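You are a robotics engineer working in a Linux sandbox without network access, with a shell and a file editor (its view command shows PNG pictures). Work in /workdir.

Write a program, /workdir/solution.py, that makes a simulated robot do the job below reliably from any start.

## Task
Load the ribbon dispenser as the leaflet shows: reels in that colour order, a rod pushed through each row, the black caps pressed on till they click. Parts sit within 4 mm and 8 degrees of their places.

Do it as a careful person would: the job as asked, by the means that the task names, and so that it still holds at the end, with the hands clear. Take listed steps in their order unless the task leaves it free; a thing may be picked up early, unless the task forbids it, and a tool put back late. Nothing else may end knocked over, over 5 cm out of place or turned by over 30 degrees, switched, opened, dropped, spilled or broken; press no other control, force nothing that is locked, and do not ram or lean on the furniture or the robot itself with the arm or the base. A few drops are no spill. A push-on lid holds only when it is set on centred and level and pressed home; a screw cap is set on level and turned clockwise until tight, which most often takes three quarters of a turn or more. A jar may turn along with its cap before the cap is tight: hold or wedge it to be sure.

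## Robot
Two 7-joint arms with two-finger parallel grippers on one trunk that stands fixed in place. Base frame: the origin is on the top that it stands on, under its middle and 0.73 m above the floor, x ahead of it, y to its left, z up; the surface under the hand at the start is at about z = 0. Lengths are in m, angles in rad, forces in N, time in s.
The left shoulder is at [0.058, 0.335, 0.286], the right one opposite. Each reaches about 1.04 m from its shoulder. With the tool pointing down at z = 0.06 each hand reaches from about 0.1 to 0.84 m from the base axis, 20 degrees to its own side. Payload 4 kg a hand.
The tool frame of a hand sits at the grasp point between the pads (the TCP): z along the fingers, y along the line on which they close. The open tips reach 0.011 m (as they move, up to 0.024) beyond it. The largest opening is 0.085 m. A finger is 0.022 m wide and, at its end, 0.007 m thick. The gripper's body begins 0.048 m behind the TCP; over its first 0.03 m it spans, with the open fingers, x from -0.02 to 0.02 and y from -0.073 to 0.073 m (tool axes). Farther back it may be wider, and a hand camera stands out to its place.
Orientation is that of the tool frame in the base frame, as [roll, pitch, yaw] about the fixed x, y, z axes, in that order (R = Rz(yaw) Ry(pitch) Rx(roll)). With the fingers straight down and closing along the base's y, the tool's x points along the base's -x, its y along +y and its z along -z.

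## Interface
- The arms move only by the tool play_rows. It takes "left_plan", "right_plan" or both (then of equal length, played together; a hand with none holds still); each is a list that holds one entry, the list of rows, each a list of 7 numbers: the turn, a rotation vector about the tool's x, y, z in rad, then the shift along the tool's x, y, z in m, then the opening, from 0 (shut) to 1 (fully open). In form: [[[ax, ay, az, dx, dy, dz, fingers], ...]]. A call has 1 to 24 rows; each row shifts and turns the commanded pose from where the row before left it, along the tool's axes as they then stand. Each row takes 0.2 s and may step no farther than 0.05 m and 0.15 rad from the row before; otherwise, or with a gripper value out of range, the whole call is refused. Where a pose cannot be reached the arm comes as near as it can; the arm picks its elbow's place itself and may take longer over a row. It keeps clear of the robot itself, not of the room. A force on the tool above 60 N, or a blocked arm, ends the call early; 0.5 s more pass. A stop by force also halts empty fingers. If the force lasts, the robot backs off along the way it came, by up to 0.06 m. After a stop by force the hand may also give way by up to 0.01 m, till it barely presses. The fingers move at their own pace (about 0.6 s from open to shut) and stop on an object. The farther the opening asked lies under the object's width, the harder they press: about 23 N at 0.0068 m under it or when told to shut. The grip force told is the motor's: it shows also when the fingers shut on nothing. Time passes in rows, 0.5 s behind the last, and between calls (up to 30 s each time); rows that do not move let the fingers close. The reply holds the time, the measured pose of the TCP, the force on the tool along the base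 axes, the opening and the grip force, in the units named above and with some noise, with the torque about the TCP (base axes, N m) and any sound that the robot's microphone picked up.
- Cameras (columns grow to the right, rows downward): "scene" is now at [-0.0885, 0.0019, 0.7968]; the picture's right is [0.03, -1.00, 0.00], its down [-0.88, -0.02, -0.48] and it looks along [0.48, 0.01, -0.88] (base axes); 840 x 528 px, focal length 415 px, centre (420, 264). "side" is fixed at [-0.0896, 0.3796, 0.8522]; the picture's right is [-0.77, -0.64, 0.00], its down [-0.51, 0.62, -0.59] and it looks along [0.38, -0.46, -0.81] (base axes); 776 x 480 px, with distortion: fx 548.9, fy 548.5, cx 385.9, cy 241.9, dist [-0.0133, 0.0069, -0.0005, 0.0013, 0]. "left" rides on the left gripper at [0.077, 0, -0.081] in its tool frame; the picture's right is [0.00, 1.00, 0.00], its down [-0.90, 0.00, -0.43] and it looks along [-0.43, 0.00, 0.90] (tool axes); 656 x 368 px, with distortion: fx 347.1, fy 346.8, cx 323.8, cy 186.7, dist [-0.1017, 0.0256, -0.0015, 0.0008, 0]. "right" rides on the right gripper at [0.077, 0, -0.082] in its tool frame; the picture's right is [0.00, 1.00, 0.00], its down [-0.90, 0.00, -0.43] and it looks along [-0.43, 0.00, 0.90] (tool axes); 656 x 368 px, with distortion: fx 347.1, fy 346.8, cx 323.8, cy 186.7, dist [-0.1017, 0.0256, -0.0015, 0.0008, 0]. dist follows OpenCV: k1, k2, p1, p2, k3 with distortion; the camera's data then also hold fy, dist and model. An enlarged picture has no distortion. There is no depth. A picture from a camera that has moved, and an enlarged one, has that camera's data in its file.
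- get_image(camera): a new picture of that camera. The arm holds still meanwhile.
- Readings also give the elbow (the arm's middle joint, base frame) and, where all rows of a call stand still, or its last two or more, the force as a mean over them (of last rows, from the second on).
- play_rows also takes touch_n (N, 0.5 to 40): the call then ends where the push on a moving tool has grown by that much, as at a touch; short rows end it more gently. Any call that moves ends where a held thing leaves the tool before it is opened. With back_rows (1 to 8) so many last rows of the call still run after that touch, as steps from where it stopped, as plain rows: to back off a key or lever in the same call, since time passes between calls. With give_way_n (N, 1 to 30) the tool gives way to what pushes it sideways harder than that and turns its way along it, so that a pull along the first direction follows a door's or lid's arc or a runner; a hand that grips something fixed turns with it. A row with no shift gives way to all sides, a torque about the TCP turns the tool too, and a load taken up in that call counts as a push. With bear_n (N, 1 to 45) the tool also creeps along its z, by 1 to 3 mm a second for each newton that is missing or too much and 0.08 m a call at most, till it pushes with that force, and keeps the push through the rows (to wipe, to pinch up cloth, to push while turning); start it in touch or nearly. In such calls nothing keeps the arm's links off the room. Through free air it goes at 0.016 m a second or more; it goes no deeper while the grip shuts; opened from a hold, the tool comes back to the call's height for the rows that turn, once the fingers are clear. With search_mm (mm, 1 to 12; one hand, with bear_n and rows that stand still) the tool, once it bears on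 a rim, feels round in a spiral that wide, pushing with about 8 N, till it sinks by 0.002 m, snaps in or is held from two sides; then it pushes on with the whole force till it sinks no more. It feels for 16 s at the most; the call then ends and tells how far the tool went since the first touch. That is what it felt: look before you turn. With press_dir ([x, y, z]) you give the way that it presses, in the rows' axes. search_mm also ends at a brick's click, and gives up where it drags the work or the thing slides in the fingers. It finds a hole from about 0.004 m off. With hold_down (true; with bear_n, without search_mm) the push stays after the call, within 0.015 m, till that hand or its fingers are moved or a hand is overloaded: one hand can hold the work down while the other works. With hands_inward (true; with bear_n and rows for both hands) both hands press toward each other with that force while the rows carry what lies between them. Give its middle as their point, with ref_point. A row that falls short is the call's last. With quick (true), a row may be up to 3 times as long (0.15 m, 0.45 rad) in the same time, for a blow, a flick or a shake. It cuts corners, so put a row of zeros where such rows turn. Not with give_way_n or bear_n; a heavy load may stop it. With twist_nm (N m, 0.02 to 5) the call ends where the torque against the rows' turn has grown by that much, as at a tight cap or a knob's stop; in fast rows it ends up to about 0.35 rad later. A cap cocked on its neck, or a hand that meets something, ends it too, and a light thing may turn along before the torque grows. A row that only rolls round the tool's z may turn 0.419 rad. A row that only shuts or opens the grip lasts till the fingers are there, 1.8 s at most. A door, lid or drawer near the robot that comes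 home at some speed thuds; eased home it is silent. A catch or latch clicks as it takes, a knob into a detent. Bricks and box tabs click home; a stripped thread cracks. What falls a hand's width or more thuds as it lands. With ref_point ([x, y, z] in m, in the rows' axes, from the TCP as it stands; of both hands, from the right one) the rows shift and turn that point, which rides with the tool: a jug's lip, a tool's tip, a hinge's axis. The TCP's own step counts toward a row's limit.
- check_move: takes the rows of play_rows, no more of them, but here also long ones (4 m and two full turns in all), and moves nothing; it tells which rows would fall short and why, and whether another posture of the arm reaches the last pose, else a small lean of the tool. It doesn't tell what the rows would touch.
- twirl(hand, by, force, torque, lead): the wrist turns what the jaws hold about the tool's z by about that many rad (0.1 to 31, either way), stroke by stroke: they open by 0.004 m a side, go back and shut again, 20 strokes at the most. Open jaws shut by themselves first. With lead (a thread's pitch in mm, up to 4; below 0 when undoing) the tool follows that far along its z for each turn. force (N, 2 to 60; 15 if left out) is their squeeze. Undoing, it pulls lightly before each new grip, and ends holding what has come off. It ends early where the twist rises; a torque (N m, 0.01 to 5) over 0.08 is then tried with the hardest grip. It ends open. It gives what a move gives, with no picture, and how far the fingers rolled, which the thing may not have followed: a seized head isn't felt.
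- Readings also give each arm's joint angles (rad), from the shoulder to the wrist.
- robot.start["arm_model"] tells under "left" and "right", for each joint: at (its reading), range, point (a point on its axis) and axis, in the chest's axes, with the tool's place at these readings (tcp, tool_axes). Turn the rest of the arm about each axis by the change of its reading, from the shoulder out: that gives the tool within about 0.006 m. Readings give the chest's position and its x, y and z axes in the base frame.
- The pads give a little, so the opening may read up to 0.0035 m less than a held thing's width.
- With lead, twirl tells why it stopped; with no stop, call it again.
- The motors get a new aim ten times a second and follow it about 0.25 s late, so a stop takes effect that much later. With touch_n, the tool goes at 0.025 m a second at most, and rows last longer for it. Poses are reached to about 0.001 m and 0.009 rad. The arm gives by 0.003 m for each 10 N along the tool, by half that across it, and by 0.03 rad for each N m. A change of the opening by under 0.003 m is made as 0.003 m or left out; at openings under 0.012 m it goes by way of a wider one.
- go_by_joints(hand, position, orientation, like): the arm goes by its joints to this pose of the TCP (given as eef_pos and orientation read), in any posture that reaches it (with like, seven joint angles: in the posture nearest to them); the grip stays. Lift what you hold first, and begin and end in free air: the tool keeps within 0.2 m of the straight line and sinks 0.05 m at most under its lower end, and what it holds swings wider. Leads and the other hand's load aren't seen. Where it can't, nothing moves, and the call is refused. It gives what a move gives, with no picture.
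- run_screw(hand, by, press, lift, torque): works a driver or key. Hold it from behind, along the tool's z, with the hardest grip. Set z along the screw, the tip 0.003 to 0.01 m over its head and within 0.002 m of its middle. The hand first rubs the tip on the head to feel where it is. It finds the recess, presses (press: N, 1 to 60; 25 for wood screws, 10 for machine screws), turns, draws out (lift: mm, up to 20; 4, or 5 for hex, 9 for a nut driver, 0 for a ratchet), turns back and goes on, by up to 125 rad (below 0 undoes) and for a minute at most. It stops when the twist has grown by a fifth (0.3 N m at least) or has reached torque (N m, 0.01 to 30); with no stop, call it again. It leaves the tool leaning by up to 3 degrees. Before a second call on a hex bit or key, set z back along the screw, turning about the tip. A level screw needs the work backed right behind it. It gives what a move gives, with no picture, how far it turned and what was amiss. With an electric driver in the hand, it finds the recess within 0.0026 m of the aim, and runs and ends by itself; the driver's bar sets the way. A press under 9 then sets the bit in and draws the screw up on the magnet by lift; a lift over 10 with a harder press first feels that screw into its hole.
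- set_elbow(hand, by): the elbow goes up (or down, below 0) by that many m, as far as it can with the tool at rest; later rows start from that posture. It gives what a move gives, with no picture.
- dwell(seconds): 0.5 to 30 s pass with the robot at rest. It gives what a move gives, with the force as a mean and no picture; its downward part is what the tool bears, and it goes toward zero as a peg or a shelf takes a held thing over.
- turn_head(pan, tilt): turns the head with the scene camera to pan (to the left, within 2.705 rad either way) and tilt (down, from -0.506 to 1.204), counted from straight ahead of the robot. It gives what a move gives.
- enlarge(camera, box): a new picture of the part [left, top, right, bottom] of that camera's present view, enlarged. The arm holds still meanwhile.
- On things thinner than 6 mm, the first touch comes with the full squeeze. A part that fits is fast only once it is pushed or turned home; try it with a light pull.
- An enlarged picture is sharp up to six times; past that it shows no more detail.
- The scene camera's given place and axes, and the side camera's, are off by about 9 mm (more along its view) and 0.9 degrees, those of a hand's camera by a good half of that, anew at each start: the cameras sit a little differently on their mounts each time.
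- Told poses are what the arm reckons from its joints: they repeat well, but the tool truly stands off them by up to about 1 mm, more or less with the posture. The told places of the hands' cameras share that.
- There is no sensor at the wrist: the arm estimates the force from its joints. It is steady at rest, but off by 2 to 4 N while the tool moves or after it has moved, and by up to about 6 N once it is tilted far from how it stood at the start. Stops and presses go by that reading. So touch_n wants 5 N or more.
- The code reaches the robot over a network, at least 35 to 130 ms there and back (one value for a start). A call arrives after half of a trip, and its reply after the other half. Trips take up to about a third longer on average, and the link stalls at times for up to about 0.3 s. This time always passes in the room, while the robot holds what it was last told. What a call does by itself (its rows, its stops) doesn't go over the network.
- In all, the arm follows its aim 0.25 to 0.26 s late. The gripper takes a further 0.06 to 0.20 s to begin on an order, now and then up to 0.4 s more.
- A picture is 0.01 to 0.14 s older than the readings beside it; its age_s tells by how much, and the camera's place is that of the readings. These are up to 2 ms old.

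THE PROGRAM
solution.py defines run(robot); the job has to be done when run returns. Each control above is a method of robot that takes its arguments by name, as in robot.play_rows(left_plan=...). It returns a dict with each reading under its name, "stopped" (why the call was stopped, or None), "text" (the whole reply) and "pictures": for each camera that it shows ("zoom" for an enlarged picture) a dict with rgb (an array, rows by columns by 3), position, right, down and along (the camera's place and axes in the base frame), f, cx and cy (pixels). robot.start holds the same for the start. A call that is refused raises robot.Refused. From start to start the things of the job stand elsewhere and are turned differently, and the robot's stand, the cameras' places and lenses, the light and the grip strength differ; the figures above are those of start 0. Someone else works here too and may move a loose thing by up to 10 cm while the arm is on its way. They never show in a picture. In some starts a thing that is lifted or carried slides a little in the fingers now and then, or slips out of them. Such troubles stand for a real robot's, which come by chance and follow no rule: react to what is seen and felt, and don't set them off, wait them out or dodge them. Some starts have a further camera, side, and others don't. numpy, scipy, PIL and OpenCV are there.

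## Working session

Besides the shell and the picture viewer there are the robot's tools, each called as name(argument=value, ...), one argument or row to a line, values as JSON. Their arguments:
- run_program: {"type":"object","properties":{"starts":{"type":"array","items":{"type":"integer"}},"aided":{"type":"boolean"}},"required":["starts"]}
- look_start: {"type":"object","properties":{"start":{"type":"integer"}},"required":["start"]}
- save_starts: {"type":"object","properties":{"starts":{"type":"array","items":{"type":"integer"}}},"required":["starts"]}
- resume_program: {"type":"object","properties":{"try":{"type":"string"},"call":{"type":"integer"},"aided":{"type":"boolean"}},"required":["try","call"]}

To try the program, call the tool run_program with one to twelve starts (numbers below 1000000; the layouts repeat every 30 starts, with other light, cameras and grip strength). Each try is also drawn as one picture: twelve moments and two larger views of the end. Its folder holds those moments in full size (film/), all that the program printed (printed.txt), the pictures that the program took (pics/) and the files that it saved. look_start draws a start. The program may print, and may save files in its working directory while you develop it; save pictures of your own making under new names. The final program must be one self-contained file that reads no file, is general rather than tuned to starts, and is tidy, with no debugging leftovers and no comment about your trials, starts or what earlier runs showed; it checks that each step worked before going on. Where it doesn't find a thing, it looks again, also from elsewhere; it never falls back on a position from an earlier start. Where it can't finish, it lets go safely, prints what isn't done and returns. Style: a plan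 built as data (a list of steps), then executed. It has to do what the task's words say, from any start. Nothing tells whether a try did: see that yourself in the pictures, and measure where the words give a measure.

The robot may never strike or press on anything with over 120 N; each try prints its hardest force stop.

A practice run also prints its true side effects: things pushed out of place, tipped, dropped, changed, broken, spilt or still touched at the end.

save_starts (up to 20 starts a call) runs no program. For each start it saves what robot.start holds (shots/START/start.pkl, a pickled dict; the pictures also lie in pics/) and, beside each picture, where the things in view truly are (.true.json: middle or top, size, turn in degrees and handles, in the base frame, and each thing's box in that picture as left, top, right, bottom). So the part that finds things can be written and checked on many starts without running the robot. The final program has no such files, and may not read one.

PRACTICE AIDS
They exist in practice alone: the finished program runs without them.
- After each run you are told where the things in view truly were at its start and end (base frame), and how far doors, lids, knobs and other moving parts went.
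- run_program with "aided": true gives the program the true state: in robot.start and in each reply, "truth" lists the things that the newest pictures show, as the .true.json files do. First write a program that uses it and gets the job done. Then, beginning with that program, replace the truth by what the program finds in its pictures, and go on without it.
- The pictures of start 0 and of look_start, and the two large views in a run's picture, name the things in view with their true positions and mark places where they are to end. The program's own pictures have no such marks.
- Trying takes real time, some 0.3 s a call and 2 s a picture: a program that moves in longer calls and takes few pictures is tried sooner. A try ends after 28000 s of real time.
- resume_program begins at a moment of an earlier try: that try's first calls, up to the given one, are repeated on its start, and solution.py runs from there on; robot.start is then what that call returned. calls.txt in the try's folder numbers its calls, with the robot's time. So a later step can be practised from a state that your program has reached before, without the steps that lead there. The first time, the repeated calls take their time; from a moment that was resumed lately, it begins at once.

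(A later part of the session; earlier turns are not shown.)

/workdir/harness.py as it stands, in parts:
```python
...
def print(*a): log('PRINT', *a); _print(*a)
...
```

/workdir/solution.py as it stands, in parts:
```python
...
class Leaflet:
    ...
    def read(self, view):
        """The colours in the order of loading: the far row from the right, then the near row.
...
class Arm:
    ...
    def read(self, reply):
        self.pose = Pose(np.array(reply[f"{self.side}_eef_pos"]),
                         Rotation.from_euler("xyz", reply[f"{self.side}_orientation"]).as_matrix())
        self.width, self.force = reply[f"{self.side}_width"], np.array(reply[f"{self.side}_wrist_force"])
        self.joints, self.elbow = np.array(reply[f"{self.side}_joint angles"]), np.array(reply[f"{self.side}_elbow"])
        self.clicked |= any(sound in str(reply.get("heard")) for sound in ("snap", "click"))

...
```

```bash
cd /workdir && cmp solution.py final_v6.py && echo same && wc -l solution.py && python3 -c "import ast;ast.parse(open('solution.py').read());print('parses')" && grep -nE "open\(|truth|pickle|imwrite|np\.save|np\.load" solution.py | head
```

```text
same
1839 solution.py
parses
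```

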